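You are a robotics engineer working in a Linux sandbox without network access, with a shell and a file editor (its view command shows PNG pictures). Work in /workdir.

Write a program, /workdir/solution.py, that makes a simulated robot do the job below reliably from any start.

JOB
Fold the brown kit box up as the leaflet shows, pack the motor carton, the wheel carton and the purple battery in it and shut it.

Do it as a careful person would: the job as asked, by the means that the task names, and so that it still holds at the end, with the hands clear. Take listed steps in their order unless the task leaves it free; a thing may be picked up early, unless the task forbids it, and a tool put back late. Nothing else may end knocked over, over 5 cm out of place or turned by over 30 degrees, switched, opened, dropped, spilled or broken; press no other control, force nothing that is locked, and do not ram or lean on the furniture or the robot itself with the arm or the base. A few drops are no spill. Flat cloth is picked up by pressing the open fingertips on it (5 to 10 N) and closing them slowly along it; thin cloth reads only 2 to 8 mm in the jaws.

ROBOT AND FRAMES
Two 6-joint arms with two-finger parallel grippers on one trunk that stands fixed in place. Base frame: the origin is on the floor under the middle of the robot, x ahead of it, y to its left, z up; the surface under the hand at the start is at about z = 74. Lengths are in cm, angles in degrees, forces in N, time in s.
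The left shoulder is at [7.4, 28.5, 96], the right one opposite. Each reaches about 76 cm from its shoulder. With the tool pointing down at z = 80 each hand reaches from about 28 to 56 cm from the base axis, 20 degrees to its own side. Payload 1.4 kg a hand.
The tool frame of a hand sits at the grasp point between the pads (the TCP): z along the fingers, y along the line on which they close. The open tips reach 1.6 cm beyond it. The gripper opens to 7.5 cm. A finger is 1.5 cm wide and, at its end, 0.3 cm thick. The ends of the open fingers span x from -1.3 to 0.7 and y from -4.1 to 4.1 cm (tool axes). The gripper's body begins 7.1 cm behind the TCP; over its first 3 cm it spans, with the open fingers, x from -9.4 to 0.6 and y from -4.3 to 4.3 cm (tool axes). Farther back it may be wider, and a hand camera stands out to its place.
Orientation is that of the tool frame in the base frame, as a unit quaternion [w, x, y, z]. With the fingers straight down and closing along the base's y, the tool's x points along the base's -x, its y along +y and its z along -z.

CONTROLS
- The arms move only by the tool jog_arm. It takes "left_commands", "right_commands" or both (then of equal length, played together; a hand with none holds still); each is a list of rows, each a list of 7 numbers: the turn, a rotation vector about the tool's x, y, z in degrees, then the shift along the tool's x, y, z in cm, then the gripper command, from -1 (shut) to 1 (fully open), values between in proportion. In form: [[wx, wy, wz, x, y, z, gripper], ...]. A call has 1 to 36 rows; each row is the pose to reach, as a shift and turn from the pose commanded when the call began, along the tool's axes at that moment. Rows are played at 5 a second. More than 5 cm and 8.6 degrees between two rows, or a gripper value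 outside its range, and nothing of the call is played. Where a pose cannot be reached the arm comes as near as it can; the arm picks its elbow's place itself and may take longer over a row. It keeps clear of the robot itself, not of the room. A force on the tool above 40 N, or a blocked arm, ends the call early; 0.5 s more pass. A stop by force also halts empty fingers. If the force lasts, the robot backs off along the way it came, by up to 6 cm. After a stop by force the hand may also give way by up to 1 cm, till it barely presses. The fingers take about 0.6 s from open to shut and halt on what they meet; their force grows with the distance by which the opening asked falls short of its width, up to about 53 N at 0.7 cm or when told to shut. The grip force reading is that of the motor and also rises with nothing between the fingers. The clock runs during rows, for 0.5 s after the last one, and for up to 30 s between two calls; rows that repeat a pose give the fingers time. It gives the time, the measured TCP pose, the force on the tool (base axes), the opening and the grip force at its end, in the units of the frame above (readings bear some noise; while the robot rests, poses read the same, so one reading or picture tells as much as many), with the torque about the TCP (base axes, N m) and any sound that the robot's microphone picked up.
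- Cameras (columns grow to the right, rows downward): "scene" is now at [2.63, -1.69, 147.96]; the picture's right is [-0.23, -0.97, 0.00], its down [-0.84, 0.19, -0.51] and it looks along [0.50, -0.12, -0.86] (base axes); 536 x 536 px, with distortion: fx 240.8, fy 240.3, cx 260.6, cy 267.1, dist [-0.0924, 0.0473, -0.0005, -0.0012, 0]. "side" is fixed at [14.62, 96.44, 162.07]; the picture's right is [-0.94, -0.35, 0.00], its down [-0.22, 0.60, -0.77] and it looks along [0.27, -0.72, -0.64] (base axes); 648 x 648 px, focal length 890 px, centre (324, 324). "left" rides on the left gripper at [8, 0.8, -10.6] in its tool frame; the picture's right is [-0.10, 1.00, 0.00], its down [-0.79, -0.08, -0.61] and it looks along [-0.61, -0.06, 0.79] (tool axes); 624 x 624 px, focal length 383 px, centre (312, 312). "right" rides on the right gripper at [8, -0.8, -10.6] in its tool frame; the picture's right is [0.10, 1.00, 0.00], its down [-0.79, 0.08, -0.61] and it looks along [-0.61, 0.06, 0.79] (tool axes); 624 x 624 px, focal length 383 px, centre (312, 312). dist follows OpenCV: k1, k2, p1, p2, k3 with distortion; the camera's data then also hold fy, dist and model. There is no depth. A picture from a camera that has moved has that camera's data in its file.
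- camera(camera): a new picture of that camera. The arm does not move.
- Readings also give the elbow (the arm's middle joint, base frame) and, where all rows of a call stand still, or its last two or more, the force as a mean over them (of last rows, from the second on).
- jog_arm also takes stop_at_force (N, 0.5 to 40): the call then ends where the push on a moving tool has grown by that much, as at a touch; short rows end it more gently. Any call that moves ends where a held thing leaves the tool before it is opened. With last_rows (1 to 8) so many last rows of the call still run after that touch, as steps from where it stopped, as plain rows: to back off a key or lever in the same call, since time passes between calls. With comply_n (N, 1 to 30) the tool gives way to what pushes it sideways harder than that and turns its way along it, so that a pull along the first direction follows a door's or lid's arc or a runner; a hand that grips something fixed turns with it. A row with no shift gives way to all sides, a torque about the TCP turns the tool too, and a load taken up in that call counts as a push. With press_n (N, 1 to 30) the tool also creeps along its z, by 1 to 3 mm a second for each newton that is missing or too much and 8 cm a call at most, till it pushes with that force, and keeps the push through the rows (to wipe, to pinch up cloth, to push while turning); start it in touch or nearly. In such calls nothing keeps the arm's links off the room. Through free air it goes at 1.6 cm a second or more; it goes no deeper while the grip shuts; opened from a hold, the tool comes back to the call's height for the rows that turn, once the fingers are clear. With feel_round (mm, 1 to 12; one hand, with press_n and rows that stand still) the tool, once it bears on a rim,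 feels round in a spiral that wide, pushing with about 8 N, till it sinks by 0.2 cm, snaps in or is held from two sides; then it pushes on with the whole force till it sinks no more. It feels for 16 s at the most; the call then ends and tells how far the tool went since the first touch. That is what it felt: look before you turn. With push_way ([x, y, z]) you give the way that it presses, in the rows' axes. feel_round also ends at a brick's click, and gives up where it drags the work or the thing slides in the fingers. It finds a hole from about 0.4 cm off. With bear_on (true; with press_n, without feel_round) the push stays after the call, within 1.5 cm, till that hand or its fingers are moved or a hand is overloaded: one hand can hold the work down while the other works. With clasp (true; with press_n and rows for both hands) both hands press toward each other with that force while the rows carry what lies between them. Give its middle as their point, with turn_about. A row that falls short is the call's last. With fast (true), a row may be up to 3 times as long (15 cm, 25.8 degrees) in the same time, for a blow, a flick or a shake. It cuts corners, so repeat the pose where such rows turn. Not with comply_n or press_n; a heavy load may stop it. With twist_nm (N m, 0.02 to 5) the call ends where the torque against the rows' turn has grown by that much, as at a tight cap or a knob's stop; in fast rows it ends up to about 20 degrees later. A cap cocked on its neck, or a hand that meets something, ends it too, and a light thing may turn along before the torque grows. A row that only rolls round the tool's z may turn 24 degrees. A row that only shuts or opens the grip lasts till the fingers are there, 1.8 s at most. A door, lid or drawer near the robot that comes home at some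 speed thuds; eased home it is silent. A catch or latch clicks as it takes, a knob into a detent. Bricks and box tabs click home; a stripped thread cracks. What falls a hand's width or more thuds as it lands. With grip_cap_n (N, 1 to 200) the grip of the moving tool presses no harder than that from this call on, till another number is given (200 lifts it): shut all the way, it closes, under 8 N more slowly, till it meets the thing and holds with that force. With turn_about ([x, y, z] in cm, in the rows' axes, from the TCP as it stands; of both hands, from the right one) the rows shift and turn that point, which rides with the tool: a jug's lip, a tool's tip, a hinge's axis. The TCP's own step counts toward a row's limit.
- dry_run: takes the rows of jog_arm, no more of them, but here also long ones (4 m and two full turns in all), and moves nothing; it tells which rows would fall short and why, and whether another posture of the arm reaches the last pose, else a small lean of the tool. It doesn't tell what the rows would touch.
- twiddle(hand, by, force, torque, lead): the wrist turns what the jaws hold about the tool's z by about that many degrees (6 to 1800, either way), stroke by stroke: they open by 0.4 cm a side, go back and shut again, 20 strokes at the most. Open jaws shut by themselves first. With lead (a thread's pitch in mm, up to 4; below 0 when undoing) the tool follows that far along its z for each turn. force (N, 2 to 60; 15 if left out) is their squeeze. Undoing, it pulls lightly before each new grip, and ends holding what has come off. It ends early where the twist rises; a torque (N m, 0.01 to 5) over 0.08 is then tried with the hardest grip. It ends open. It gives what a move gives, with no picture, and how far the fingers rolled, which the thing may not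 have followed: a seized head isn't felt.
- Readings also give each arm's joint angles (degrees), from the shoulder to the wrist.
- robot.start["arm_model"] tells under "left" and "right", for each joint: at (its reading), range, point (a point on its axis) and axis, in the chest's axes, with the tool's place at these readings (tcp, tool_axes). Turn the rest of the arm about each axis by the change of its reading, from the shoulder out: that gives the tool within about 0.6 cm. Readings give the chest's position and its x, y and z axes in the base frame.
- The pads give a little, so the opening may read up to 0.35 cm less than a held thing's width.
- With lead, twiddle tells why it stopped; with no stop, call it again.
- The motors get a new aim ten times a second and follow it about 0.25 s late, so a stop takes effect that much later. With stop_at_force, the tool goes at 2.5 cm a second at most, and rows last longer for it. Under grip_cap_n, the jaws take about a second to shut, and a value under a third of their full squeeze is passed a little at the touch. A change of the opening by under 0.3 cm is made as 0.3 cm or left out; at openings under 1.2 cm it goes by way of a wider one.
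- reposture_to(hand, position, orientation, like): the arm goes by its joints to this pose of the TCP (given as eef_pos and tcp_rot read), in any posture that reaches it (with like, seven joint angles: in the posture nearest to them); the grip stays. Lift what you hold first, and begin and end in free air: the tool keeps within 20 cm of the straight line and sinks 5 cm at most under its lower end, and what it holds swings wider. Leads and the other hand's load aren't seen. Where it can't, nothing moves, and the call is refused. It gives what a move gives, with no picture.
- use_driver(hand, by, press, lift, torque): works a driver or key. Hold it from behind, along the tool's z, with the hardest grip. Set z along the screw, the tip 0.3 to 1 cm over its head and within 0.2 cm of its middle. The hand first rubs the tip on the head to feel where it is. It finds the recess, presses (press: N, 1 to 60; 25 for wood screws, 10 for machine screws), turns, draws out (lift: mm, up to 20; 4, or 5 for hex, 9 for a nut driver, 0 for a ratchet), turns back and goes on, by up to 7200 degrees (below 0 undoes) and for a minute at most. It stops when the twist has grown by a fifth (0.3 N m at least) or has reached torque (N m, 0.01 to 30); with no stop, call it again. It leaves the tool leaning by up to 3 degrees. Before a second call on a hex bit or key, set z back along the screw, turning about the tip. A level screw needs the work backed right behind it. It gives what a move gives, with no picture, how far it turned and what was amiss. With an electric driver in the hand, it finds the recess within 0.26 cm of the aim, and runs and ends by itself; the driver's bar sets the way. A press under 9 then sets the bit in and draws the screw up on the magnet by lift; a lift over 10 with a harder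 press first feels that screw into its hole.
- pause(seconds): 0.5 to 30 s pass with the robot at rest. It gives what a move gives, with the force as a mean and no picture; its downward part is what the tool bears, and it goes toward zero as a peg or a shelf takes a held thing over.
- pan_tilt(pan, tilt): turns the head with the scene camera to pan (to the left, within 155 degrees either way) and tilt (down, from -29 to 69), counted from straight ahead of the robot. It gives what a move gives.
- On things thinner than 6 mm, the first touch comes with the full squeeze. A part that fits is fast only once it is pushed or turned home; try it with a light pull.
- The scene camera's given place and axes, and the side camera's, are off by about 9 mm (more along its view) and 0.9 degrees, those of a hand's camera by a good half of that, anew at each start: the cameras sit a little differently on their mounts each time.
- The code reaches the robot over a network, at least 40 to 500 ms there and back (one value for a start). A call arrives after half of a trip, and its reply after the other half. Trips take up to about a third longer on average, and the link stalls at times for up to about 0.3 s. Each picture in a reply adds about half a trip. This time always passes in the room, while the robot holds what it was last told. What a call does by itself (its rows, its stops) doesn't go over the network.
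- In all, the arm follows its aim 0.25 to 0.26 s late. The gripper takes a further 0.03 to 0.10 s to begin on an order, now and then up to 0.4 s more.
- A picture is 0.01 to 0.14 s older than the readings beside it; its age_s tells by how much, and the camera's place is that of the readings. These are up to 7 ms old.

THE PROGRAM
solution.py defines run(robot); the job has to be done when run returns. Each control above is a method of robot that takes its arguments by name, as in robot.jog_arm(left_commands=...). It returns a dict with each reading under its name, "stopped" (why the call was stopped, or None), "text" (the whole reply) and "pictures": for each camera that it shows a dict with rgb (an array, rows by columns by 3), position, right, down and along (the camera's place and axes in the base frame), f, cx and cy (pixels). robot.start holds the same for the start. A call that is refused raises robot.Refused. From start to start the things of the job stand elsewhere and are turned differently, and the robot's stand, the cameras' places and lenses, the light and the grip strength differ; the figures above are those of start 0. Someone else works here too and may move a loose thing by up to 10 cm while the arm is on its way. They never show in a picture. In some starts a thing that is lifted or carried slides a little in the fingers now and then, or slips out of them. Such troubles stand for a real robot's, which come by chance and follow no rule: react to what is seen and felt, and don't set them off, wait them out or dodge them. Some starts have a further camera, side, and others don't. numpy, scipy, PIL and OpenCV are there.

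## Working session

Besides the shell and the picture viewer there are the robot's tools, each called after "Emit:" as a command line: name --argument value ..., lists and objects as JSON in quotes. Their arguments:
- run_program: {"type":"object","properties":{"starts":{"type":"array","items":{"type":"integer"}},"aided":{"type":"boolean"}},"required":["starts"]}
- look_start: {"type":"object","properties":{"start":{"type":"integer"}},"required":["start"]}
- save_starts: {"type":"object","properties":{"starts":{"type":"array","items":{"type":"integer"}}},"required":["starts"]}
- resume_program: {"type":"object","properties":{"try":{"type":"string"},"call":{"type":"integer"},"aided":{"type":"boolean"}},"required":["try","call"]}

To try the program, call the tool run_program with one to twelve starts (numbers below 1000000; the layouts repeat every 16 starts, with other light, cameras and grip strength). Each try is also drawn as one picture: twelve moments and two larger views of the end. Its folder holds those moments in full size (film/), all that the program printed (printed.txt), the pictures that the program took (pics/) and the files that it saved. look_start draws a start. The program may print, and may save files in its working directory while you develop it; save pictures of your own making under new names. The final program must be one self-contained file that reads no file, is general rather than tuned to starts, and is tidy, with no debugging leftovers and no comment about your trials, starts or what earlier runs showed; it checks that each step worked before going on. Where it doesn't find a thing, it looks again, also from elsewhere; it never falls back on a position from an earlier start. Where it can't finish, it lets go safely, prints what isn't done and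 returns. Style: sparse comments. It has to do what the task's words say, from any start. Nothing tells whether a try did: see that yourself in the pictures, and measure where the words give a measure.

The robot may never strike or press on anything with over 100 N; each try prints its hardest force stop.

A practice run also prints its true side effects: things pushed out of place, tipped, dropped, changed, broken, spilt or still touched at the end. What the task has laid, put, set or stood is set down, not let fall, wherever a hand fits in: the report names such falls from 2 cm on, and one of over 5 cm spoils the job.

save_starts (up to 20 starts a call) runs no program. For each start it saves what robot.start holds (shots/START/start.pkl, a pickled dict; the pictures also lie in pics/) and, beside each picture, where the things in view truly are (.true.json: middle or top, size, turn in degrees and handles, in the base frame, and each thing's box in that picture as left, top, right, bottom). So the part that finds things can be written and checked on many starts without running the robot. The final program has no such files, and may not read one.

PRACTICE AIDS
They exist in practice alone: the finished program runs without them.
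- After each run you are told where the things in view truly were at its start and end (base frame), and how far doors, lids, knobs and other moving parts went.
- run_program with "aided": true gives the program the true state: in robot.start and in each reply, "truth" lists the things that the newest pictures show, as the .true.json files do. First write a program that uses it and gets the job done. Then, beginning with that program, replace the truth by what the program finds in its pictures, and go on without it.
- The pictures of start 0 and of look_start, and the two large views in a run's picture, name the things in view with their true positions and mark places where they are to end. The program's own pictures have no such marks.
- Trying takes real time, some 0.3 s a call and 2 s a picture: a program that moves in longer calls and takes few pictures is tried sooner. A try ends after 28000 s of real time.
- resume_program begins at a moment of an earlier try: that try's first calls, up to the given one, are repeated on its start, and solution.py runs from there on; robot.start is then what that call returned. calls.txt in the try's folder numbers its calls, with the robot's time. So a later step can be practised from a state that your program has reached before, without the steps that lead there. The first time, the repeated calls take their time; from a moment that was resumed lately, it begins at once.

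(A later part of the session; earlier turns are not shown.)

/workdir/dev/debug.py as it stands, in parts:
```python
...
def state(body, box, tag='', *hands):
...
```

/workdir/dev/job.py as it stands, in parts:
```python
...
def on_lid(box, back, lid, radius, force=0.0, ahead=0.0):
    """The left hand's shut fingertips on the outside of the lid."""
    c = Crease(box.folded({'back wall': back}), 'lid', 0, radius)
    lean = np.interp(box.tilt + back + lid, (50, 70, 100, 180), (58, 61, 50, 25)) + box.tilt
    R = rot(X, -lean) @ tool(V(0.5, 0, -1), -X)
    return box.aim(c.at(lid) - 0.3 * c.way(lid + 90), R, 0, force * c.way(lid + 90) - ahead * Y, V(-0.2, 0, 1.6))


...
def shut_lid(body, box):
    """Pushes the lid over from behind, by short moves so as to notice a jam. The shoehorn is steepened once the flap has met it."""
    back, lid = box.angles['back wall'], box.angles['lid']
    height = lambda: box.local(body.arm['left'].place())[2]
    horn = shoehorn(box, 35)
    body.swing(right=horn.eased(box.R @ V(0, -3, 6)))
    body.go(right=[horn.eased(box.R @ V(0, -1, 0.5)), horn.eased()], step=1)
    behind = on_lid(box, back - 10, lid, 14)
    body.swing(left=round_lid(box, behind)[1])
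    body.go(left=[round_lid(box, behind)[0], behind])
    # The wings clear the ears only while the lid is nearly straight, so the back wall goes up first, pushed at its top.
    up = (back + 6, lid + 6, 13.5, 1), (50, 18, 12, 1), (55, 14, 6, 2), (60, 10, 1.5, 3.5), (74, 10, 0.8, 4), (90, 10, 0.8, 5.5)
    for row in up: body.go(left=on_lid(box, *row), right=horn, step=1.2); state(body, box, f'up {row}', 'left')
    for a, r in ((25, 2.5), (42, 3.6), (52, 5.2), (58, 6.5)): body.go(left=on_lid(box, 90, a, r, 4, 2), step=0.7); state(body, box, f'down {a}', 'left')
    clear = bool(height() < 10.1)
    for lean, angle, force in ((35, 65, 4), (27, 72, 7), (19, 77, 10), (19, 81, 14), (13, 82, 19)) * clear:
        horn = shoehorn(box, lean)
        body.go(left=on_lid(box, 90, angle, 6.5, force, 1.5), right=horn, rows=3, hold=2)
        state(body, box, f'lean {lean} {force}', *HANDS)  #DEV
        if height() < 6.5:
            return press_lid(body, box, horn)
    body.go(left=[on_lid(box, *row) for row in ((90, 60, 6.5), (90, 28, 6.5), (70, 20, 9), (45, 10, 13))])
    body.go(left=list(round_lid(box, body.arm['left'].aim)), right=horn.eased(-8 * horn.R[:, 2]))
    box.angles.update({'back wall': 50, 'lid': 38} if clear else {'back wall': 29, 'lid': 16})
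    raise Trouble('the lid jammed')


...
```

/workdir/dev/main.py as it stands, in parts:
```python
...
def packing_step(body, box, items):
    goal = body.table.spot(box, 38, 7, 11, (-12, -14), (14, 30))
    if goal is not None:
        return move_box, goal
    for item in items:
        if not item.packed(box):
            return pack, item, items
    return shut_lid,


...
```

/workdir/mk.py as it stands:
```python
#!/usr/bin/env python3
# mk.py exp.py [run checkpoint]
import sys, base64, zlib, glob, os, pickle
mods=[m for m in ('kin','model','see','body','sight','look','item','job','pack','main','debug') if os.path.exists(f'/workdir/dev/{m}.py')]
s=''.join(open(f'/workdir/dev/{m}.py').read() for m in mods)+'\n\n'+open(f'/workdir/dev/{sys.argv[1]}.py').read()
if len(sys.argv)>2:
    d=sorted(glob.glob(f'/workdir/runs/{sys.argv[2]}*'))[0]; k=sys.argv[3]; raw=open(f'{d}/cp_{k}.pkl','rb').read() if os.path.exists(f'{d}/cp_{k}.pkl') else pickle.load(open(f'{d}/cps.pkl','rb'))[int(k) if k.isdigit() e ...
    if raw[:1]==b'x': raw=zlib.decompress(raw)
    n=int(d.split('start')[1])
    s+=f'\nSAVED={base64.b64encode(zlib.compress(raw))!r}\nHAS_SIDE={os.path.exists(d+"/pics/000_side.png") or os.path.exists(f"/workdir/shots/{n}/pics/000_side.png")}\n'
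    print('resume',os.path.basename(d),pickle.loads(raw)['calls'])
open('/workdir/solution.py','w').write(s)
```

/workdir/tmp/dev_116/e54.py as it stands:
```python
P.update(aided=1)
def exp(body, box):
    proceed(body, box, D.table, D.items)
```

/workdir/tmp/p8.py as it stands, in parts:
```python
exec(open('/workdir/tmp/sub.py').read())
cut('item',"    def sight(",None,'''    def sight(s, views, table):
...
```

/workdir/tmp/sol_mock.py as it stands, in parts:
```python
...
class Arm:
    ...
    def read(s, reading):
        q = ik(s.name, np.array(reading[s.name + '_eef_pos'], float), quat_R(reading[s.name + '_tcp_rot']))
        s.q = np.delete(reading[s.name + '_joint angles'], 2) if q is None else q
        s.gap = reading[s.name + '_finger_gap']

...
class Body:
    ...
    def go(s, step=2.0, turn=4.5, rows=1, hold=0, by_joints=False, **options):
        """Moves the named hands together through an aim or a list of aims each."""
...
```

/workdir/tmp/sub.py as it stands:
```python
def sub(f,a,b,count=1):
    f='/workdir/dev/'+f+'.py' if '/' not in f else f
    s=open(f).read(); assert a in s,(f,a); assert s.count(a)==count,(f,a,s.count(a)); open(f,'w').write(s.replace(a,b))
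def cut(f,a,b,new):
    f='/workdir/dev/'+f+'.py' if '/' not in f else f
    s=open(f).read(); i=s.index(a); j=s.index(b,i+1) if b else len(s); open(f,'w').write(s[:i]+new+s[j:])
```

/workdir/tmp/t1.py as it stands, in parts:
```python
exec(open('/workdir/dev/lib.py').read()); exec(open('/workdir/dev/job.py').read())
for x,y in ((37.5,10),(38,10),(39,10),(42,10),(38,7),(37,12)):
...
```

```bash
cd /workdir && cat dev/debug.py dev/e54.py dev/e63.py
```

```text
import builtins, pickle, time, base64, zlib, traceback
np.set_printoptions(suppress=True, linewidth=220, precision=2)
_out = open('out.txt', 'w')
def print(*a):
    builtins.print(*a, file=_out, flush=True)

class D:
    T, fresh, log, pics, calls, clock, last, cps = {}, [], [], [], 0, 0.0, None, {}

def _back():
    t = D.T['brown kit box']
    q = (V(*D.T['lid']['centre']) - t['centre']) @ rot(Z, t['yaw']) @ rot(X, t['tilt'])
    def miss(b):
        R, o = frames({'back wall': b, 'lid': D.T['lid']['now']})['lid']
        return np.linalg.norm((R @ V(0, 21.625, 0.15) + o - (0, 0, 0.15) - q)[1:])
    D.T['back wall'] = dict(D.T.get('back wall', {}), now=float(min(np.arange(-45, 100, 0.5), key=miss)))

def _note(r):
    for t in r.get('truth') or []:
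        D.T[t['name'].replace('brown kit box ', '')] = t
    D.fresh = [t['name'].replace('brown kit box ', '') for t in r.get('truth') or []]
    if 'brown kit box' in D.fresh:
        _sides()
        if 'lid' in D.fresh and 'back wall' not in D.fresh: _back(); D.fresh.append('back wall')
    if 'clock' in r: D.clock = r['clock']
    if 'left_eef_pos' in r: D.last = r

_call = Body.call
def _logged(s, control, **kw):
    r = _call(s, control, **kw)
    D.calls += 1
    _note(r)
    D.log.append((D.calls, control, {k: v for k, v in r.items() if k not in ('pictures', 'truth', 'text')}))
    if control == 'camera' and D.mock: D.pics.append({})
    elif control == 'camera':
        pic = dict(r['pictures'][kw['camera']]); pic['rgb'] = cv2.imencode('.png', pic['rgb'], [cv2.IMWRITE_PNG_COMPRESSION, 1])[1]
        with open('pics.pkl', 'ab') as f:
            D.pics.append(dict(call=D.calls, cam=kw['camera'], at=f.tell())); pickle.dump((pic, np.packbits(getattr(s.arm.get(kw['camera']), 'blind', False))), f)
    else:
        for line in r['text'].split('\n'):
            k = line.split(':')[0]
            if not (k.startswith(('left_', 'right_', 'chest', 'head', 'clock')) or 'joints allow' in k or 'so far' in k):
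                print('   !!', D.calls, line)
    return r
Body.call = _logged

def _sides():
    t = D.T['brown kit box']; R = rot(Z, t['yaw']) @ rot(X, t['tilt'] * (t['tilt'] > 1.5))
    for side, sg in (('left', -1), ('right', 1)):
        for e in (' front ear', ' back ear'):
            if side + ' side' not in D.fresh and side + e in D.fresh:
                q, a = (V(*D.T[side + e]['pivot']) - t['centre']) @ R, V(*D.T[side + e]['axis']) @ R
                a = a * np.sign(a[0] * (q[0] - sg * 9.15) + a[2] * q[2])
                D.T[side + ' side'] = dict(now=math.degrees(math.atan2(a[2], sg * a[0]))); D.fresh.append(side + ' side')

def true_box(box):
    t = D.T['brown kit box']
    tilt = t['tilt'] if t['tilt'] > 1.5 else 0
    box.move(*(V(*t['centre']) + rot(Z, t['yaw']) @ V(0, 8.8 * (1 - cos(tilt)) + 0.15 * sin(tilt), 0))[:2], t['yaw'], tilt)
    for n in NAMES[1:]:
        if n in D.fresh and 'now' in D.T[n]: box.angles[n] = D.T[n]['now']

SHORT = {n: ''.join(w[0] for w in n.split()).upper() for n in NAMES}
SHORT.update({'lid': 'LID', 'lid flap': 'FLAP'})
def state(body, box, tag='', *hands):
    t = D.T.get('brown kit box')
    msg = f"[{D.calls} {D.clock:.0f}s] {tag}:"
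    if t:
        d = box.local(V(*t['centre']) + (*D.gauge[:2], 0))
        msg += f" box {d[0]:.1f} {d[1]:.1f} {d[2]:.1f} y{(t['yaw'] + D.gauge[2] - box.place[2] + 180) % 360 - 180:.0f} t{t['tilt']:.0f} | " + ' '.join(f"{SHORT[n]} {D.T[n]['now']:.0f}" for n in NAMES if n in D.fresh and not (box.angles['inner wall'] > 85 and n in LOCKED and abs(D.T[n]['now'] - LOCKED[n]) < 4) and 'now' in D.T[n] and abs(D.T[n]['now']) > 2.5)
    f = lambda v: ','.join(f'{x:.1f}' for x in v)
    for h in hands:
        a = body.arm[h]
        msg += f" | {h[0]} {f(box.local(a.place()))} e {f((a.place() - a.aim.p) @ box.R)} F {','.join(f'{x:.0f}' for x in a.force() @ box.R)} g {a.gap:.1f}/{D.last[h + '_gripper_force']:.0f}"
    print(msg)
    D.cps[D.calls] = snapshot(body, box)

def snapshot(body, box):
    arms = {h: dict(vars(a), aim=dict(vars(a.aim)), table=None, blind=np.packbits(a.blind)) for h, a in body.arm.items()}
    return zlib.compress(pickle.dumps(dict(arms=arms, box=vars(box), calls=D.calls, T=D.T, gauge=D.gauge, clicks=body.clicks, head=body.head, table=D.table and vars(D.table), items=[vars(i) for i in D.items])), 1)

def restore(robot):
    S = pickle.loads(zlib.decompress(base64.b64decode(SAVED)))
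    body = Body.__new__(Body); body.robot = robot; body.arm = {}; body.head = S.get('head'); body.clicks = S.get('clicks', 0)
    for h, d in S['arms'].items():
        a = body.arm[h] = Arm.__new__(Arm); a.unsure = True; a.blind = False; a.table = None; a.lens = V(7.96, 0.78 * SIDE[h], -10.67); vars(a).update(d); a.aim = Aim(**d['aim'])
        if getattr(a.blind, 'dtype', 0) == np.uint8: a.blind = np.unpackbits(a.blind).reshape(624, 624) > 0 if len(a.blind) > 1 else False
    box = Box(0, 0, 0); vars(box).update(S['box']); box.tries = collections.Counter(box.tries)
    D.calls, D.T, D.gauge = S['calls'], S['T'], S.get('gauge', np.zeros(3))
    D.table = Table.__new__(Table); vars(D.table).update(S.get('table') or dict(edge=23, things=np.zeros((0, 2))))
    if not hasattr(D.table, 'foot'): D.table.foot = np.full(len(Table.ys), D.table.things[D.table.things[:, 1] > 0, 0].min(initial=61))
    if len(D.table.foot) < len(Table.ys): D.table.foot = np.r_[D.table.foot, np.full(len(Table.ys) - len(D.table.foot), 200)]
    body.use(D.table)
    D.items = [Item(n) for n in ITEMS]
    for i, d in zip(D.items, S.get('items', ())): vars(i).update(d)
    if 'lid' in D.T: _back()
    if type(robot).__name__ == 'Mock': robot.resume(body, D.T)
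    return body, box

def begin(robot):
    body = Body(robot)
    D.items = [Item(n) for n in ITEMS]
    if MOCK(body):
        for h in HANDS: body.settle(h, PARKED[h])
        box = Box(0, 0, 0); true_box(box); D.table = Table.__new__(Table); vars(D.table).update(robot.table)
        body.use(D.table)
    else:
        box = survey(body); D.table = body.table
        print('edge', D.table.edge, 'end', D.table.end, 'foot', D.table.foot[60::20], [a.offset.round(1) for a in body.arm.values()])
    if D.T: t = D.T['brown kit box']; D.gauge = box.place - (*t['centre'][:2], t['yaw']); print('gauge', D.gauge)
    return body, box

def run(robot):
    _note(robot.start); D.mock = type(robot).__name__ == 'Mock'
    D.side = 'side' in robot.start.get('pictures', {}) or globals().get('HAS_SIDE')
    body = None
    try:
        body, box = restore(robot) if 'SAVED' in globals() else begin(robot)
        if type(robot).__name__ == 'Mock': robot.body, robot.box = body, box
        D.box = box
        exp(body, box)
    except Trouble as e:
        print('FAILED', e, [f'{f.name}:{f.lineno}' for f in traceback.extract_tb(e.__traceback__)][1:4])
        if body: state(body, box, 'at failure', *HANDS)
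    finally:
        dump(); import resource; print('peak MB', resource.getrusage(0).ru_maxrss // 1024, 'cpu', round(time.process_time()))

def dump():
    pickle.dump((D.log, D.pics, D.looks), open('log.pkl', 'wb'))
    pickle.dump(D.cps, open('cps.pkl', 'wb'))

MOCK = lambda body: type(body.robot).__name__ == 'Mock'
D.table, D.items, D.looks, D.step, D.gauge = None, [], [], '', np.zeros(3)

def begin_step(body, box, name, arguments, items):
    D.step = name
    box.tries[name] -= 1; D.cps[D.calls] = snapshot(body, box); box.tries[name] += 1
    print(f'## {D.calls} {name}', *[np.round(a, 1) for a in arguments if isinstance(a, (float, int, np.ndarray))])
    if not D.mock: dump()
    return any(name.startswith(k) for k in P.get('stop', ()))

_view = Body.view
def _viewed(s, camera):
    v = _view(s, camera); v.seen = list(D.fresh); v.index = len(D.pics) - 1; D.pics[-1]['pose'] = v.p, v.R
    return v
Body.view = _viewed

def keep(box, kind, views):
    D.fresh = list({n for v in views for n in v.seen})
    D.looks.append(dict(kind=kind, step=D.step, call=D.calls, pics=[v.index for v in views], box=pickle.loads(pickle.dumps(vars(box))), items=[dict(vars(i)) for i in D.items],
                        truth={n: D.T[n] for n in D.fresh}, gauge=D.gauge))

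def note_look(body, box, found, quality, views):
    keep(box, 'box', views); D.box = box
    t = found.moved(*found.place)
    if D.T: true_box(t); t.move(*(t.place + D.gauge))
    locked = found.angles['inner wall'] > 85 and t.angles['inner wall'] > 85
    show = lambda n, a, b: f"{SHORT[n]} {a:.0f}" + (f"(TRUE {b:.0f})" if abs(a - b) > 5.5 else '')
    print(f"[{D.calls} {D.clock:.0f}s] look q {quality:.2f} at {found.place.round(1)} moved {(found.place - box.place).round(1)}" + (f" ERR {(found.place - t.place).round(1)}" if off(found, t.place, 1.5, 2) else ''),
          ' '.join(show(n, a, t.angles[n]) for n, a in found.angles.items() if max(abs(a), abs(t.angles[n])) > 5.5 and not (locked and n in LOCKED)))

def note_item(item, fill, x, size, views):
    if len(views) < 3: keep(D.box, item.name, views)
    t = D.T.get(item.name)
    if len(views) > 2 and not item.laid and (not fill or tuple(size) == ITEMS[item.name]): return
    print(f'     sight {item.name} {fill:.2f}', *([x[:2].round(1), round(20 * x[2]), size if tuple(size) != ITEMS[item.name] else ''] if fill else []), *(['err', (x[:2] - t['centre'][:2] - D.gauge[:2]).round(1), round((20 * x[2] - t['yaw'] - D.gauge[2] + 45) % 90 - 45), 'z', t['foot_top_z'], 't', t['tilt']] if t and fill else []))

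_look, _sight = look, Item.sight
def look(body, box, before, trouble):
    if not MOCK(body): return _look(body, box, before, trouble)
    take_views(body, box, (5, -7))
def _sighted(s, views, table):
    if not D.mock: return _sight(s, views, table)
    if s.foot is None and views: t = D.T[s.name]; s.foot, s.yaw = V(*t['centre'][:2], 74.3), t['yaw']
    return 1 if s.foot is not None else 0
Item.sight = _sighted
P.update(aided=1)
def exp(body, box):
    proceed(body, box, D.items)
P.update(aided=1)
def exp(body, box):
    shut_lid(body, box)
```

```bash
cd /workdir && cat tmp/sub.py && cat > tmp/ed.py <<'EOF'
exec(open('tmp/sub.py').read())
cut('dev/job.py', "    up = (back + 6, lid + 6", "    clear = bool", """    up = (back + 6, lid + 6, 13.5, 1), (50, 18, 12, 1), (55, 14, 6, 2), (60, 10, 1.5, 3.5), (74, 10, 0.8, 4), (90, 10, 0.8, 5.5)
    body.go(left=[on_lid(box, *row) for row in up], right=horn, step=1, hold=2)
    state(body, box, 'up', 'left')  #DEV
    body.go(left=[on_lid(box, 90, 20, 3.5, 4, 1), on_lid(box, 90, 30, 6.5, 3.5, 1)], step=0.7, hold=2)
    state(body, box, 'slid', 'left')  #DEV
    body.go(left=[on_lid(box, 90, angle, 6.5, 4, 2) for angle in (35, 44, 52, 58)], step=0.5, hold=2)
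    state(body, box, 'down', 'left')  #DEV
""")
sub('dev/job.py', "((35, 65, 4), (27, 72, 7), (19, 77, 10), (19, 81, 14), (13, 82, 19))", "((35, 65, 4), (27, 72, 7), (19, 77, 10), (13, 80, 12), (8, 82, 14))")
sub('dev/main.py', "(-12, -14), (14, 30))", "(-12, -14), (12, 30))")
EOF
python3 tmp/ed.py && sed -n '/^def shut_lid/,/^def press_lid/p' dev/job.py && ./mk.py e63 132_start1 440
```

```text
def sub(f,a,b,count=1):
    f='/workdir/dev/'+f+'.py' if '/' not in f else f
    s=open(f).read(); assert a in s,(f,a); assert s.count(a)==count,(f,a,s.count(a)); open(f,'w').write(s.replace(a,b))
def cut(f,a,b,new):
    f='/workdir/dev/'+f+'.py' if '/' not in f else f
    s=open(f).read(); i=s.index(a); j=s.index(b,i+1) if b else len(s); open(f,'w').write(s[:i]+new+s[j:])
def shut_lid(body, box):
    """Pushes the lid over from behind, by short moves so as to notice a jam. The shoehorn is steepened once the flap has met it."""
    back, lid = box.angles['back wall'], box.angles['lid']
    height = lambda: box.local(body.arm['left'].place())[2]
    horn = shoehorn(box, 35)
    body.swing(right=horn.eased(box.R @ V(0, -3, 6)))
    body.go(right=[horn.eased(box.R @ V(0, -1, 0.5)), horn.eased()], step=1)
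    behind = on_lid(box, back - 10, lid, 14)
    body.swing(left=round_lid(box, behind)[1])
    body.go(left=[round_lid(box, behind)[0], behind])
    # The wings clear the ears only while the lid is nearly straight, so the back wall goes up first, pushed at its top.
    up = (back + 6, lid + 6, 13.5, 1), (50, 18, 12, 1), (55, 14, 6, 2), (60, 10, 1.5, 3.5), (74, 10, 0.8, 4), (90, 10, 0.8, 5.5)
    body.go(left=[on_lid(box, *row) for row in up], right=horn, step=1, hold=2)
    state(body, box, 'up', 'left')  #DEV
    body.go(left=[on_lid(box, 90, 20, 3.5, 4, 1), on_lid(box, 90, 30, 6.5, 3.5, 1)], step=0.7, hold=2)
    state(body, box, 'slid', 'left')  #DEV
    body.go(left=[on_lid(box, 90, angle, 6.5, 4, 2) for angle in (35, 44, 52, 58)], step=0.5, hold=2)
    state(body, box, 'down', 'left')  #DEV
    clear = bool(height() < 10.1)
    for lean, angle, force in ((35, 65, 4), (27, 72, 7), (19, 77, 10), (13, 80, 12), (8, 82, 14)) * clear:
        horn = shoehorn(box, lean)
        body.go(left=on_lid(box, 90, angle, 6.5, force, 1.5), right=horn, rows=3, hold=2)
        state(body, box, f'lean {lean} {force}', *HANDS)  #DEV
        if height() < 6.5:
            return press_lid(body, box, horn)
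    body.go(left=[on_lid(box, *row) for row in ((90, 60, 6.5), (90, 28, 6.5), (70, 20, 9), (45, 10, 13))])
    body.go(left=list(round_lid(box, body.arm['left'].aim)), right=horn.eased(-8 * horn.R[:, 2]))
    box.angles.update({'back wall': 50, 'lid': 38} if clear else {'back wall': 29, 'lid': 16})
    raise Trouble('the lid jammed')


def press_lid(body, box, horn):
resume 132_start1 440
```

Emit:
resume_program --try "132_start1" --call 440 --aided true

```text
start 1: the program ran to its end; ended at 1426 s after 14 calls; force stops 0; side effects: none; picture: runs/135_start1/film.png
truly, at the start (base frame, cm): brown kit box middle [49.5, 17.7, 74.1], turned 6.0 degrees; motor carton middle [58.7, -11.8, 75.9], turned -66.0 degrees; brown kit box inside top [49.5, 17.9, 74.3], turned 6.0 degrees; wheel carton middle [51.8, -14.6, 75.6], turned -66.0 degrees; purple battery middle [44.9, -17.4, 75.2], turned -71.0 degrees; brown kit box left side middle [38.0, 16.6, 74.1], turned to 0.0 degrees (shut 90.0, open 0.0); brown kit box left front ear middle [39.1, 5.4, 74.1], turned to -0.0 degrees (shut 90.0, open 0.0); brown kit box left back ear middle [37.0, 27.5, 74.1], turned to 0.0 degrees (shut 90.0, open 0.0); brown kit box front wall middle [50.6, 6.7, 74.1], turned to -0.0 degrees (shut 90.0, open 0.0); brown kit box back wall middle [48.5, 28.7, 74.1], turned to -0.0 degrees (shut 90.0, open 0.0); brown kit box wall top middle [50.9, 3.9, 74.1], turned to -0.0 degrees (shut 90.0, open 0.0); blue parts tray middle [51.8, -14.6, 74.6], turned -68.0 degrees; brown kit box inner wall middle [51.2, 1.3, 74.1], turned to 0.0 degrees (shut 90.0, open 0.0); brown kit box left lid wing middle [36.9, 38.5, 74.1], turned to 0.0 degrees (shut 90.0, open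 0.0); brown kit box right side middle [61.1, 18.8, 74.1], turned to 0.0 degrees (shut 90.0, open 0.0); brown kit box lid middle [47.4, 39.2, 74.1], turned to 0.0 degrees (shut 90.0, open 0.0)
truly, at the end (base frame, cm): brown kit box middle [39.9, 11.4, 74.1], turned 0.0 degrees; motor carton middle [44.0, 11.6, 75.8], turned 90.0 degrees; brown kit box inside top [39.9, 11.6, 74.3], turned 0.0 degrees; wheel carton middle [36.3, 14.2, 75.5], turned 0.0 degrees; purple battery middle [36.2, 8.1, 75.1], turned -91.0 degrees; brown kit box wall top middle [39.9, 3.0, 79.0], turned to 82.0 degrees (shut 90.0, open 0.0); brown kit box inner wall middle [39.9, 3.4, 76.7], turned to 97.1 degrees (shut 90.0, open 0.0); brown kit box front wall middle [39.9, 2.7, 76.6], turned to 89.5 degrees (shut 90.0, open 0.0); brown kit box left front ear middle [33.6, 3.1, 76.6], turned to 89.6 degrees (shut 90.0, open 0.0); brown kit box right front ear middle [46.2, 3.0, 76.6], turned to 89.6 degrees (shut 90.0, open 0.0); brown kit box left side middle [30.7, 11.4, 76.6], turned to 89.3 degrees (shut 90.0, open 0.0); brown kit box lid flap middle [40.0, 21.7, 94.5], turned to 72.8 degrees (shut 90.0, open 0.0); brown kit box right side middle [49.1, 11.4, 76.6], turned to 88.8 degrees (shut 90.0, open 0.0); brown kit box left lid wing middle [31.4, 21.7, 86.1], turned to 95.1 degrees (shut 90.0, open 0.0); brown kit box lid middle [40.0, 23.5, 85.8], turned to 43.1 degrees (shut 90.0, open 0.0); brown kit box left back ear middle [33.5, 19.8, 76.6], turned to 89.2 degrees (shut 90.0, open 0.0)
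truly, parts that move: brown kit box left side turns from 90 (shut) to 0 (open) degrees: 0 at the start, -0.1 to 148.2 on the way, 89.3 at the end; brown kit box left front ear turns from 90 (shut) to 0 (open) degrees: -0 at the start, -28 to 170.9 on the way, 89.6 at the end; brown kit box left back ear turns from 90 (shut) to 0 (open) degrees: 0 at the start, -28.6 to 172 on the way, 89.2 at the end; brown kit box front wall turns from 90 (shut) to 0 (open) degrees: -0 at the start, -0.1 to 90.6 on the way, 89.5 at the end; brown kit box back wall turns from 90 (shut) to 0 (open) degrees: -0 at the start, -0.1 to 90.8 on the way, 85.6 at the end; brown kit box wall top turns from 90 (shut) to 0 (open) degrees: -0 at the start, -0 to 97.7 on the way, 82 at the end; brown kit box inner wall turns from 90 (shut) to 0 (open) degrees: 0 at the start, 0 to 109.1 on the way, 97.1 at the end; brown kit box left lid wing turns from 90 (shut) to 0 (open) degrees: 0 at the start, 0 to 171.8 on the way, 95.1 at the end
```

```bash
cd /workdir && cat runs/135_start1/out.txt | cut -c1-230; grep -A14 '## 440' runs/132_start1/out.txt | cut -c1-230
```

```text
[445 1403s] up: box -0.1 -0.2 0.1 y2 t0 | BW 91 LID 20 LBE 92 LLW 96 RBE 92 RLW 96 | l -0.3,8.5,6.4 e -0.3,-0.4,0.5 F 1,-6,-4 g 0.0/36
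[446 1406s] slid: box -0.1 -0.3 1.6 y2 t10 | BW 91 LID 26 LBE 94 LLW 96 RBE 94 RLW 96 | l -0.2,5.9,10.5 e -0.2,0.2,-0.4 F 1,-5,-2 g 0.0/37
[447 1409s] down: box -0.4 -0.8 0.1 y6 t0 | BW 91 LID 57 FLAP 72 LBE 98 LLW 96 RLW 96 | l -1.0,2.8,8.5 e -1.0,-0.5,-0.4 F 0,-3,-3 g 0.0/36
[448 1411s] lean 35 4: box -0.3 -1.0 0.1 y5 t0 | BW 91 LID 58 FLAP 75 LBE 98 LLW 96 RLW 96 | l -0.8,2.6,8.4 e -0.8,-0.3,0.2 F 3,-5,-8 g 0.0/36 | r 1.5,-9.9,3.5 e 0.5,-1.0,-0.7 F -1,2,1 g 2.0/0
[449 1413s] lean 27 7: box -0.0 -1.4 0.1 y4 t0 | BW 91 LID 70 FLAP 102 LBE 95 LLW 96 RBE 95 | l -0.3,1.7,7.4 e -0.3,-0.9,-0.0 F -0,-1,-5 g 0.0/36 | r 1.0,-10.3,3.1 e -0.0,-1.4,-1.1 F -2,1,4 g 2.0/0
[450 1415s] lean 19 10: box -0.0 -1.3 0.1 y4 t0 | BW 89 LID 75 FLAP 102 LBE 93 LLW 96 RBE 93 | l -0.2,1.8,7.2 e -0.2,-0.6,0.2 F 2,-5,-14 g 0.0/37 | r 1.0,-10.3,3.2 e -0.0,-1.4,-1.0 F -2,2,4 g 1.6/0
[451 1417s] lean 13 12: box -0.0 -1.3 0.2 y4 t0 | BW 86 LID 79 FLAP 98 LBE 89 LLW 96 RBE 89 | l -0.2,2.0,7.1 e -0.2,-0.3,0.5 F 3,-7,-20 g 0.0/37 | r 1.0,-10.5,3.3 e 0.0,-1.6,-0.9 F -2,3,2 g 1.6/0
[452 1418s] lean 8 14: box 0.1 -1.3 0.5 y4 t3 | BW 86 LID 79 FLAP 102 LBE 89 LLW 95 RBE 89 | l -0.2,2.3,7.2 e -0.2,0.1,0.8 F 5,-10,-25 g 0.0/37 | r 1.0,-10.3,4.1 e 0.0,-1.4,-0.1 F -1,3,1 g 1.6/0
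FAILED the lid jammed ['exp:2124', 'shut_lid:1742']
[454 1426s] at failure: box -0.2 0.4 0.1 y0 t0 | BW 46 LID 43 FLAP 73 LBE 89 LLW 95 | l 0.4,26.9,25.8 e 0.4,-0.0,-0.2 F -0,-0,-1 g 0.0/37 | r -0.9,-9.9,11.8 e 0.4,0.1,0.0 F -0,0,-1 g 1.3/0
peak MB 99 cpu 2
## 440 shut lid
[445 1410s] up: box 0.0 -0.1 0.1 y1 t0 | BW 91 LID 33 FLAP 72 LBE 92 LLW 96 RLW 96 | l -0.9,5.0,11.3 e -0.9,-1.0,0.3 F 1,-2,-3 g 0.0/40 | r 0.9,-8.9,4.1 e -0.1,-0.0,-0.1 F 0,1,1 g 2.0/0
[446 1413s] down: box 0.0 -0.1 0.1 y1 t0 | BW 91 LID 60 FLAP 73 LBE 92 LLW 96 RLW 96 | l -0.8,2.5,8.9 e -0.8,-0.8,0.0 F 1,-2,-5 g 0.0/41 | r 1.0,-9.0,3.8 e -0.0,-0.1,-0.4 F -0,0,1 g 2.0/0
[447 1415s] lean 35 4: box 0.2 -0.2 0.1 y1 t0 | BW 91 LID 61 FLAP 74 LBE 92 LLW 96 | l -0.6,2.2,8.8 e -0.6,-0.7,0.6 F 2,-4,-8 g 0.0/41 | r 1.2,-9.5,3.4 e 0.2,-0.6,-0.8 F -1,0,3 g 2.0/0
[448 1417s] lean 27 7: box 0.4 -0.4 0.1 y1 t0 | BW 91 LID 70 FLAP 95 LBE 92 LLW 96 | l -0.3,1.7,7.8 e -0.3,-0.8,0.4 F 1,-4,-9 g 0.0/41 | r 1.0,-9.7,3.3 e 0.0,-0.8,-0.9 F -1,1,3 g 2.0/0
[449 1419s] lean 19 10: box 0.4 -0.4 0.1 y1 t0 | BW 87 LID 87 FLAP 100 LBE 91 LLW 96 | l -0.4,1.8,6.2 e -0.4,-0.6,-0.8 F -2,0,-4 g 0.0/41 | r 0.8,-9.6,3.3 e -0.2,-0.7,-0.9 F -1,1,3 g 1.7/0
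[450 1422s] pressed: box -0.1 -1.2 0.2 y-3 t0 | BW 87 LID 92 FLAP 97 LBE 89 LLW 96 | l -0.8,1.1,5.7 e -0.8,-1.0,0.3 F 2,1,-15 g 0.0/41 | r -0.3,-10.6,3.8 e -0.5,-0.9,-2.8 F -2,-2,8 g 1.8/0
[458 1435s] look q 1.65 at [40.7  8.  -2.3] moved [ 0.6 -2.2 -1.1] BW 46(TRUE 52) LID 60(TRUE 54) FLAP 72 LBE 85 LLW 95 RBE 85 RLW 99
     sight motor carton 0.99 [44.5  7.8] 86  err [-0.2 -0.3] -1 z [74.3, 77.3] t 0
     sight wheel carton 0.99 [37.  11.3] 2  err [-0.1  0.3] 4 z [74.3, 76.7] t 0
     sight purple battery 0.47 [36.6  4.6] 88  err [-0.1  0.3] 1 z [74.3, 76.0] t 0
## 458 shut lid
[463 1465s] up: box 1.0 -0.5 0.1 y-4 t0 | BW 60 LID 63 FLAP 73 LBE 96 LLW 96 RLW 95 | l 0.3,5.5,13.2 e 0.3,-0.5,2.2 F 5,-8,-10 g 0.0/40 | r 1.5,-9.4,4.0 e 0.5,-0.5,-0.2 F -1,2,0 g 2.1/0
[464 1468s] down: box 2.9 -1.7 0.1 y-13 t0 | BW 65 LID 61 FLAP 73 LBE 113 LLW 95 RLW 95 | l 4.3,5.1,11.1 e 4.3,1.7,2.3 F -0,-10,-9 g 0.0/40 | r 2.0,-10.5,3.6 e 1.0,-1.6,-0.6 F -1,4,-0 g 2.1/2
shut lid: the lid jammed
```

View /workdir/runs/135_start1/film.png

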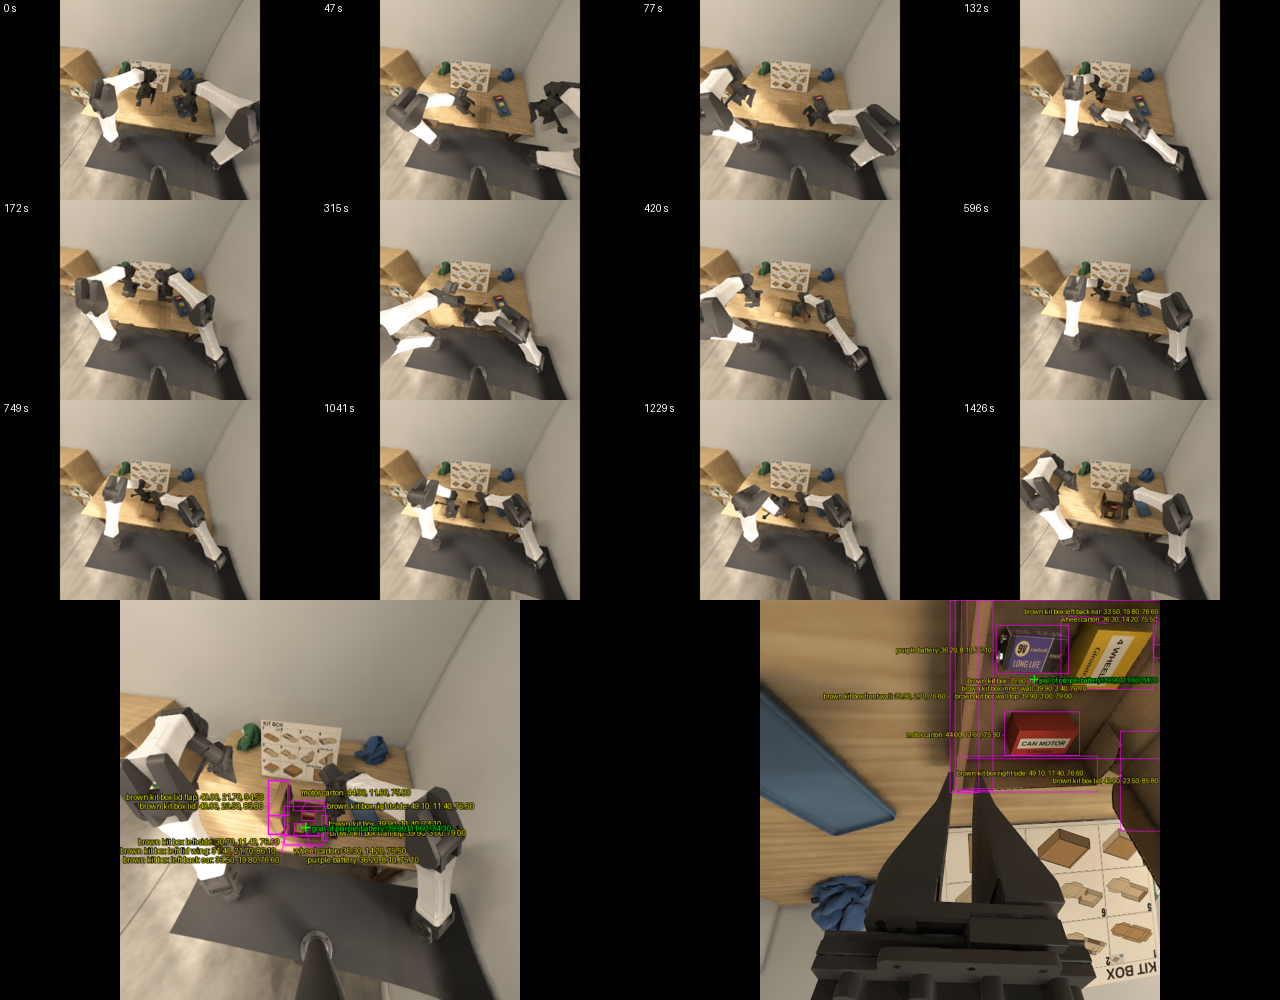

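```bash
cd /workdir && for r in 132_start3 132_start6 132_start11 132_start12 132_start21 128_start0 128_start2; do echo == $r; grep -A7 '## .* shut lid' runs/$r/out.txt | grep -v '##\|look\|sight' | sed 's/LBE.*| l/| l/; s/g 0.0.[0-9]*//' | cut -c1-200; done; cat runs/134_start8/out.txt | sed 's/LBE.*| l/| l/; s/g 0.0.[0-9]*//'| cut -c1-200
```

```text
== 132_start3
[499 1584s] up: box -0.0 0.3 0.1 y-0 t0 | BW 91 LID 33 FLAP 73 | l -0.9,5.0,11.3 e -0.9,-1.0,0.3 F 1,-1,-2  | r 1.2,-8.7,4.3 e 0.2,0.2,0.1 F -0,0,1 g 2.1/0
[500 1586s] down: box -0.0 0.2 0.1 y-0 t0 | BW 91 LID 60 FLAP 73 | l -0.8,2.5,8.9 e -0.8,-0.9,0.0 F 1,-2,-4  | r 1.3,-8.9,4.1 e 0.3,0.0,-0.1 F -1,0,2 g 2.1/0
[501 1588s] lean 35 4: box 0.2 0.1 0.1 y-0 t0 | BW 91 LID 62 FLAP 75 | l -0.6,2.2,8.7 e -0.6,-0.7,0.5 F 2,-4,-7  | r 1.4,-9.3,3.5 e 0.4,-0.4,-0.7 F -1,-0,4 g 2.0/0
[502 1590s] lean 27 7: box 0.2 -0.0 0.1 y-0 t0 | BW 91 LID 69 FLAP 93 | l -0.4,1.7,7.9 e -0.4,-0.9,0.4 F 2,-4,-10  | r 1.1,-9.5,3.5 e 0.1,-0.6,-0.7 F -1,1,2 g 2.1/0
[503 1592s] lean 19 10: box 0.2 -0.0 0.1 y-0 t0 | BW 87 LID 87 FLAP 99 | l -0.5,1.8,6.2 e -0.5,-0.6,-0.7 F -2,1,-3  | r 0.8,-9.4,3.6 e -0.2,-0.5,-0.6 F 0,2,0 g 1.8/0
[504 1595s] pressed: box -0.3 -0.7 0.1 y-4 t0 | BW 88 LID 95 FLAP 85 | l -0.9,1.4,5.3 e -0.9,-0.8,-0.2 F 1,1,-13  | r 0.3,-10.1,6.7 e 0.1,-0.3,0.0 F -1,-0,1 g 1.8/0
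== 132_start6
[488 1494s] up: box 0.1 0.1 0.1 y0 t0 | BW 91 LID 32 FLAP 73 | l -0.8,5.2,11.2 e -0.8,-0.7,0.2 F 1,-2,-2  | r 1.1,-8.8,4.1 e 0.1,0.1,-0.1 F -0,1,1 g 2.1/0
[489 1497s] down: box 0.1 0.1 0.1 y0 t0 | BW 91 LID 60 FLAP 73 | l -0.8,2.7,8.8 e -0.8,-0.6,-0.0 F 1,-3,-5  | r 1.2,-8.9,4.0 e 0.2,0.0,-0.2 F -0,1,1 g 2.0/0
[490 1499s] lean 35 4: box 0.2 -0.0 0.1 y0 t0 | BW 91 LID 61 FLAP 74 | l -0.6,2.5,8.7 e -0.6,-0.4,0.5 F 3,-6,-9  | r 1.3,-9.1,3.7 e 0.3,-0.2,-0.5 F -1,0,3 g 2.0/0
[491 1501s] lean 27 7: box 0.3 -0.1 0.1 y0 t0 | BW 91 LID 69 FLAP 93 | l -0.4,2.0,7.8 e -0.4,-0.6,0.4 F 2,-5,-10  | r 0.9,-9.6,3.4 e -0.1,-0.7,-0.8 F -0,2,-0 g 2.0/0
[492 1502s] lean 19 10: box 0.3 -0.1 0.1 y0 t0 | BW 87 LID 88 FLAP 99 | l -0.6,2.0,6.0 e -0.6,-0.3,-0.9 F -1,-1,-6  | r 0.7,-9.5,3.5 e -0.3,-0.6,-0.7 F -0,1,1 g 1.7/0
[493 1505s] pressed: box 0.1 -0.3 0.1 y-1 t0 | BW 88 LID 94 FLAP 86 | l -0.8,1.9,5.3 e -0.8,-0.2,-0.2 F 2,-2,-17  | r 0.6,-9.9,6.7 e 0.3,-0.2,0.1 F -1,-0,1 g 1.8/0
== 132_start11
[438 1336s] up: box -0.2 0.2 0.1 y0 t0 | BW 91 LID 32 FLAP 74 | l -0.9,5.1,11.1 e -0.9,-0.9,0.1 F 0,-1,-1  | r 1.2,-8.8,4.2 e 0.2,0.1,0.0 F 0,1,-0 g 2.1/1
[439 1338s] down: box -0.2 0.1 0.1 y0 t0 | BW 91 LID 60 FLAP 74 | l -0.8,2.6,8.8 e -0.8,-0.7,-0.1 F 1,-2,-4  | r 1.3,-8.9,4.0 e 0.3,-0.0,-0.2 F -0,1,1 g 2.1/0
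[440 1340s] lean 35 4: box 0.0 0.0 0.1 y0 t0 | BW 91 LID 61 FLAP 76 | l -0.6,2.4,8.7 e -0.6,-0.6,0.5 F 2,-4,-8  | r 1.4,-9.2,3.6 e 0.4,-0.3,-0.6 F -1,1,2 g 2.0/0
[441 1342s] lean 27 7: box 0.0 -0.1 0.1 y0 t0 | BW 91 LID 69 FLAP 94 | l -0.4,1.9,7.9 e -0.4,-0.7,0.4 F 2,-4,-9  | r 1.0,-9.6,3.5 e 0.0,-0.7,-0.7 F -1,1,2 g 2.1/0
[442 1344s] lean 19 10: box 0.0 -0.1 0.1 y0 t0 | BW 87 LID 88 FLAP 99 | l -0.5,1.9,6.2 e -0.5,-0.5,-0.7 F -2,-0,-4  | r 0.9,-9.5,3.6 e -0.1,-0.6,-0.6 F -0,1,0 g 1.8/0
[443 1346s] pressed: box -0.3 -0.6 0.1 y-2 t0 | BW 88 LID 94 FLAP 85 | l -0.8,1.5,5.4 e -0.8,-0.6,-0.1 F 1,1,-14  | r 0.5,-10.0,6.5 e 0.2,-0.3,-0.2 F -0,0,1 g 1.8/0
== 132_start12
[432 1408s] up: box -0.2 -0.0 0.1 y0 t0 | BW 91 LID 31 FLAP 73 | l -1.0,5.3,11.1 e -1.0,-0.7,0.1 F 1,-2,-3  | r 1.1,-8.8,4.3 e 0.1,0.1,0.1 F -0,0,1 g 2.1/0
[433 1411s] down: box -0.2 -0.0 0.1 y0 t0 | BW 91 LID 60 FLAP 73 | l -1.0,2.7,8.7 e -1.0,-0.7,-0.1 F 1,-2,-4  | r 1.1,-8.8,4.2 e 0.1,0.1,0.0 F -0,0,1 g 2.1/0
[434 1413s] lean 35 4: box -0.0 -0.2 0.1 y0 t0 | BW 91 LID 60 FLAP 76 | l -0.7,2.4,8.6 e -0.7,-0.6,0.4 F 3,-5,-8  | r 1.3,-9.1,3.9 e 0.3,-0.2,-0.3 F -1,0,3 g 2.0/0
[435 1415s] lean 27 7: box 0.1 -0.3 0.1 y0 t0 | BW 91 LID 69 FLAP 93 | l -0.6,1.9,7.8 e -0.6,-0.7,0.3 F 2,-4,-9  | r 0.8,-9.7,3.5 e -0.2,-0.8,-0.7 F -0,2,0 g 2.1/0
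[436 1417s] lean 19 10: box 0.1 -0.3 0.1 y0 t0 | BW 87 LID 86 FLAP 98 | l -0.7,2.0,6.3 e -0.7,-0.3,-0.7 F -1,-2,-7  | r 0.7,-9.5,3.7 e -0.3,-0.6,-0.5 F -0,1,2 g 1.7/0
[437 1420s] pressed: box -0.2 -0.5 0.1 y-1 t0 | BW 89 LID 94 FLAP 86 | l -0.9,1.9,5.3 e -0.9,-0.2,-0.2 F 2,-1,-15  | r 0.5,-9.9,6.8 e 0.3,-0.2,0.2 F -1,0,0 g 1.8/0
== 132_start21
[492 1484s] up: box 0.2 0.2 0.1 y-0 t0 | BW 91 LID 34 FLAP 73 | l -0.8,4.9,11.4 e -0.8,-1.0,0.4 F 1,-1,-2  | r 1.4,-8.7,4.5 e 0.4,0.2,0.3 F -0,1,0 g 2.1/0
[493 1487s] down: box 0.2 0.2 0.1 y-0 t0 | BW 91 LID 59 FLAP 73 | l -0.7,2.5,9.1 e -0.7,-0.8,0.3 F 1,-3,-5  | r 1.5,-8.8,4.5 e 0.5,0.1,0.3 F -0,1,1 g 2.1/0
[494 1489s] lean 35 4: box 0.4 0.1 0.1 y1 t0 | BW 91 LID 60 FLAP 73 | l -0.5,2.3,9.0 e -0.5,-0.6,0.8 F 3,-6,-9  | r 1.7,-9.2,4.0 e 0.7,-0.3,-0.2 F -1,1,3 g 2.1/0
[495 1491s] lean 27 7: box 0.3 0.1 0.1 y1 t0 | BW 89 LID 77 FLAP 99 | l -0.5,1.7,7.2 e -0.5,-0.8,-0.2 F -1,-1,-4  | r 0.6,-9.5,3.7 e -0.4,-0.6,-0.5 F 1,2,-1 g 1.8/0
[496 1493s] lean 19 10: box 0.2 0.1 0.1 y1 t0 | BW 87 LID 89 FLAP 95 | l -0.7,1.9,6.0 e -0.7,-0.5,-1.0 F -2,-0,-5  | r 0.5,-9.4,3.7 e -0.5,-0.5,-0.5 F 0,1,0 g 1.8/0
[497 1496s] pressed: box -0.5 -0.9 0.1 y-4 t0 | BW 88 LID 95 FLAP 85 | l -1.2,1.3,5.3 e -1.2,-0.8,-0.2 F 1,2,-12  | r -0.2,-10.2,6.6 e -0.4,-0.4,-0.0 F 0,0,0 g 1.8/0
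== 128_start0
[439 1126s] down: box 0.0 0.1 0.1 y0 t0 | BW 91 LID 60 FLAP 73 | l -0.8,2.6,8.9 e -0.8,-0.7,0.0 F 1,-3,-5  | r 1.5,-8.7,4.3 e 0.5,0.2,0.1 F -1,0,1 g 2.1/0
[440 1127s] lean 35 4: box 0.3 -0.1 0.1 y-1 t0 | BW 91 LID 61 FLAP 77 | l -0.4,2.3,8.8 e -0.4,-0.6,0.6 F 2,-4,-8  | r 1.8,-9.0,3.9 e 0.8,-0.1,-0.3 F -2,-0,3 g 2.0/0
[441 1129s] lean 27 7: box 0.3 -0.1 0.1 y-1 t0 | BW 91 LID 69 FLAP 91 | l -0.4,1.8,8.0 e -0.4,-0.8,0.5 F 2,-4,-11  | r 1.0,-9.6,3.5 e -0.0,-0.7,-0.7 F -0,2,0 g 2.1/0
[442 1131s] lean 19 10: box 0.3 -0.2 0.1 y-1 t0 | BW 87 LID 87 FLAP 97 | l -0.5,1.9,6.2 e -0.5,-0.5,-0.7 F -1,-1,-6  | r 0.8,-9.5,3.7 e -0.2,-0.6,-0.5 F 0,2,-0 g 1.8/0
[443 1133s] pressed: box 0.0 -0.3 0.1 y-2 t0 | BW 88 LID 94 FLAP 86 | l -0.9,1.8,5.3 e -0.9,-0.4,-0.2 F 2,-1,-17  | r 0.5,-10.0,6.4 e 0.2,-0.3,-0.2 F -0,0,1 g 1.8/0
== 128_start2
[458 1220s] down: box -0.4 0.1 0.1 y0 t0 | BW 91 LID 61 FLAP 73 | l -0.8,2.6,8.9 e -0.8,-0.8,0.0 F 0,-2,-5  | r 1.1,-8.8,4.1 e 0.1,0.1,-0.1 F -1,0,1 g 2.0/0
[459 1222s] lean 35 4: box -0.2 -0.1 0.1 y0 t0 | BW 91 LID 62 FLAP 75 | l -0.5,2.3,8.7 e -0.5,-0.7,0.5 F 2,-4,-7  | r 1.2,-9.3,3.6 e 0.2,-0.4,-0.6 F -1,-0,4 g 2.0/0
[460 1224s] lean 27 7: box -0.2 -0.2 0.1 y0 t0 | BW 91 LID 69 FLAP 92 | l -0.4,1.8,8.0 e -0.4,-0.8,0.5 F 2,-4,-10  | r 0.9,-9.6,3.5 e -0.1,-0.7,-0.7 F -1,1,2 g 2.0/0
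[461 1225s] lean 19 10: box -0.2 -0.2 0.1 y0 t0 | BW 87 LID 87 FLAP 97 | l -0.5,1.9,6.2 e -0.5,-0.5,-0.7 F -2,-0,-4  | r 0.7,-9.5,3.7 e -0.3,-0.6,-0.5 F -1,1,2 g 1.7/0
[462 1228s] pressed: box -0.7 -0.7 0.1 y-3 t0 | BW 88 LID 95 FLAP 85 | l -0.9,1.6,5.2 e -0.9,-0.5,-0.3 F 1,0,-14  | r 0.2,-10.2,6.5 e -0.1,-0.4,-0.1 F -0,0,1 g 1.8/0
[529 1312s] up (np.float64(30.88020212565636), np.float64(17.30665797636652), 13.5, 1): box -0.3 0.1 0.1 y1 t0 | BW 30 LID 20 FLAP 70 LLW 95 RLW 95 | l -0.3,21.8,12.3 e -0.3,-0.3,-0.1 F 0,0,1 
[530 1314s] up (50, 18, 12, 1): box -0.3 0.1 0.1 y1 t0 | BW 41 LID 32 FLAP 70 LLW 95 RLW 95 | l -0.5,16.4,14.7 e -0.5,-0.3,-0.2 F 0,-0,1 
[531 1315s] up (55, 14, 6, 2): box -0.2 0.1 0.1 y1 t0 | BW 46 LID 36 FLAP 70 | l -0.7,13.5,9.8 e -0.7,-0.4,0.2 F 3,-3,-1 
[532 1317s] up (60, 10, 1.5, 3.5): box -0.2 0.1 0.1 y1 t0 | BW 61 LID 36 | l -0.9,11.4,6.2 e -0.9,-0.6,0.6 F 3,-4,-0 
[533 1318s] up (74, 10, 0.8, 4): box -0.2 0.1 0.1 y1 t0 | BW 78 LID 36 | l -0.9,9.6,6.4 e -0.9,-0.9,0.8 F 1,-4,-3 
[534 1319s] up (90, 10, 0.8, 5.5): box -0.2 0.1 0.1 y1 t0 | BW 90 LID 40 FLAP 70 | l -0.8,8.1,6.4 e -0.8,-0.8,0.5 F 1,-6,-5 
[535 1320s] down 25: box -0.2 -0.0 0.1 y1 t0 | BW 90 LID 41 | l -0.8,6.9,7.7 e -0.8,-1.0,0.3 F 0,-3,-3 
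[536 1321s] down 42: box -0.2 -0.0 0.1 y1 t0 | BW 90 LID 51 FLAP 70 | l -0.9,5.7,7.9 e -0.9,-0.8,-0.1 F 0,-2,-3 
[537 1322s] down 52: box -0.3 -0.0 0.1 y2 t0 | BW 91 LID 58 FLAP 70 | l -1.1,4.4,8.1 e -1.1,-0.4,-0.5 F 0,-3,-3 
[538 1324s] down 58: box -0.1 -0.3 0.1 y2 t0 | BW 91 LID 59 FLAP 72 | l -0.9,4.0,8.1 e -0.9,0.6,-0.8 F 2,-8,-8 
[539 1325s] lean 35 4: box 0.1 -0.7 0.1 y2 t0 | BW 91 LID 59 FLAP 76 | l -0.7,3.5,7.9 e -0.7,0.6,-0.2 F 4,-9,-12  | r 1.7,-9.6,3.6 e 0.7,-0.7,-0.6 F -1,2,2 g 2.0/0
[540 1328s] lean 27 7: box 0.2 -1.2 0.1 y-0 t0 | BW 91 LID 69 FLAP 101 | l -0.4,2.5,7.3 e -0.4,-0.0,-0.2 F 1,-5,-8  | r 1.2,-10.2,3.3 e 0.2,-1.3,-0.9 F -1,2,1 g 2.0/0
[541 1329s] lean 19 10: box 0.2 -1.1 0.1 y-0 t0 | BW 90 LID 74 FLAP 102 | l -0.4,2.4,7.0 e -0.4,0.0,0.0 F 2,-6,-14  | r 1.1,-10.3,3.2 e 0.1,-1.4,-1.0 F -1,2,0 g 1.6/0
[542 1331s] lean 19 14: box 0.2 -1.1 0.1 y-0 t0 | BW 90 LID 74 FLAP 102 | l -0.3,2.3,7.0 e -0.3,0.0,0.5 F 4,-9,-25  | r 1.1,-10.3,3.2 e 0.1,-1.4,-1.0 F -1,3,0 g 1.6/0
   !! 543 left hand out of reach, approached as far as the arm can: row 2 (row 2: the arm would meet the robot's body; short by 0.7 cm and 1.0 degrees)
FAILED a move fell short ['exp:2120', 'shut_lid:1731', 'go:583']
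[543 1332s] at failure: box 0.2 -1.2 0.1 y-0 t0 | BW 86 LID 82 FLAP 99 | l -1.0,2.6,6.0 e 0.0,-0.0,0.0 F -0,0,0  | r 0.9,-9.4,3.5 e 0.0,0.0,0.0 F 0,0,-1 g 1.6/0
peak MB 100 cpu 2
```

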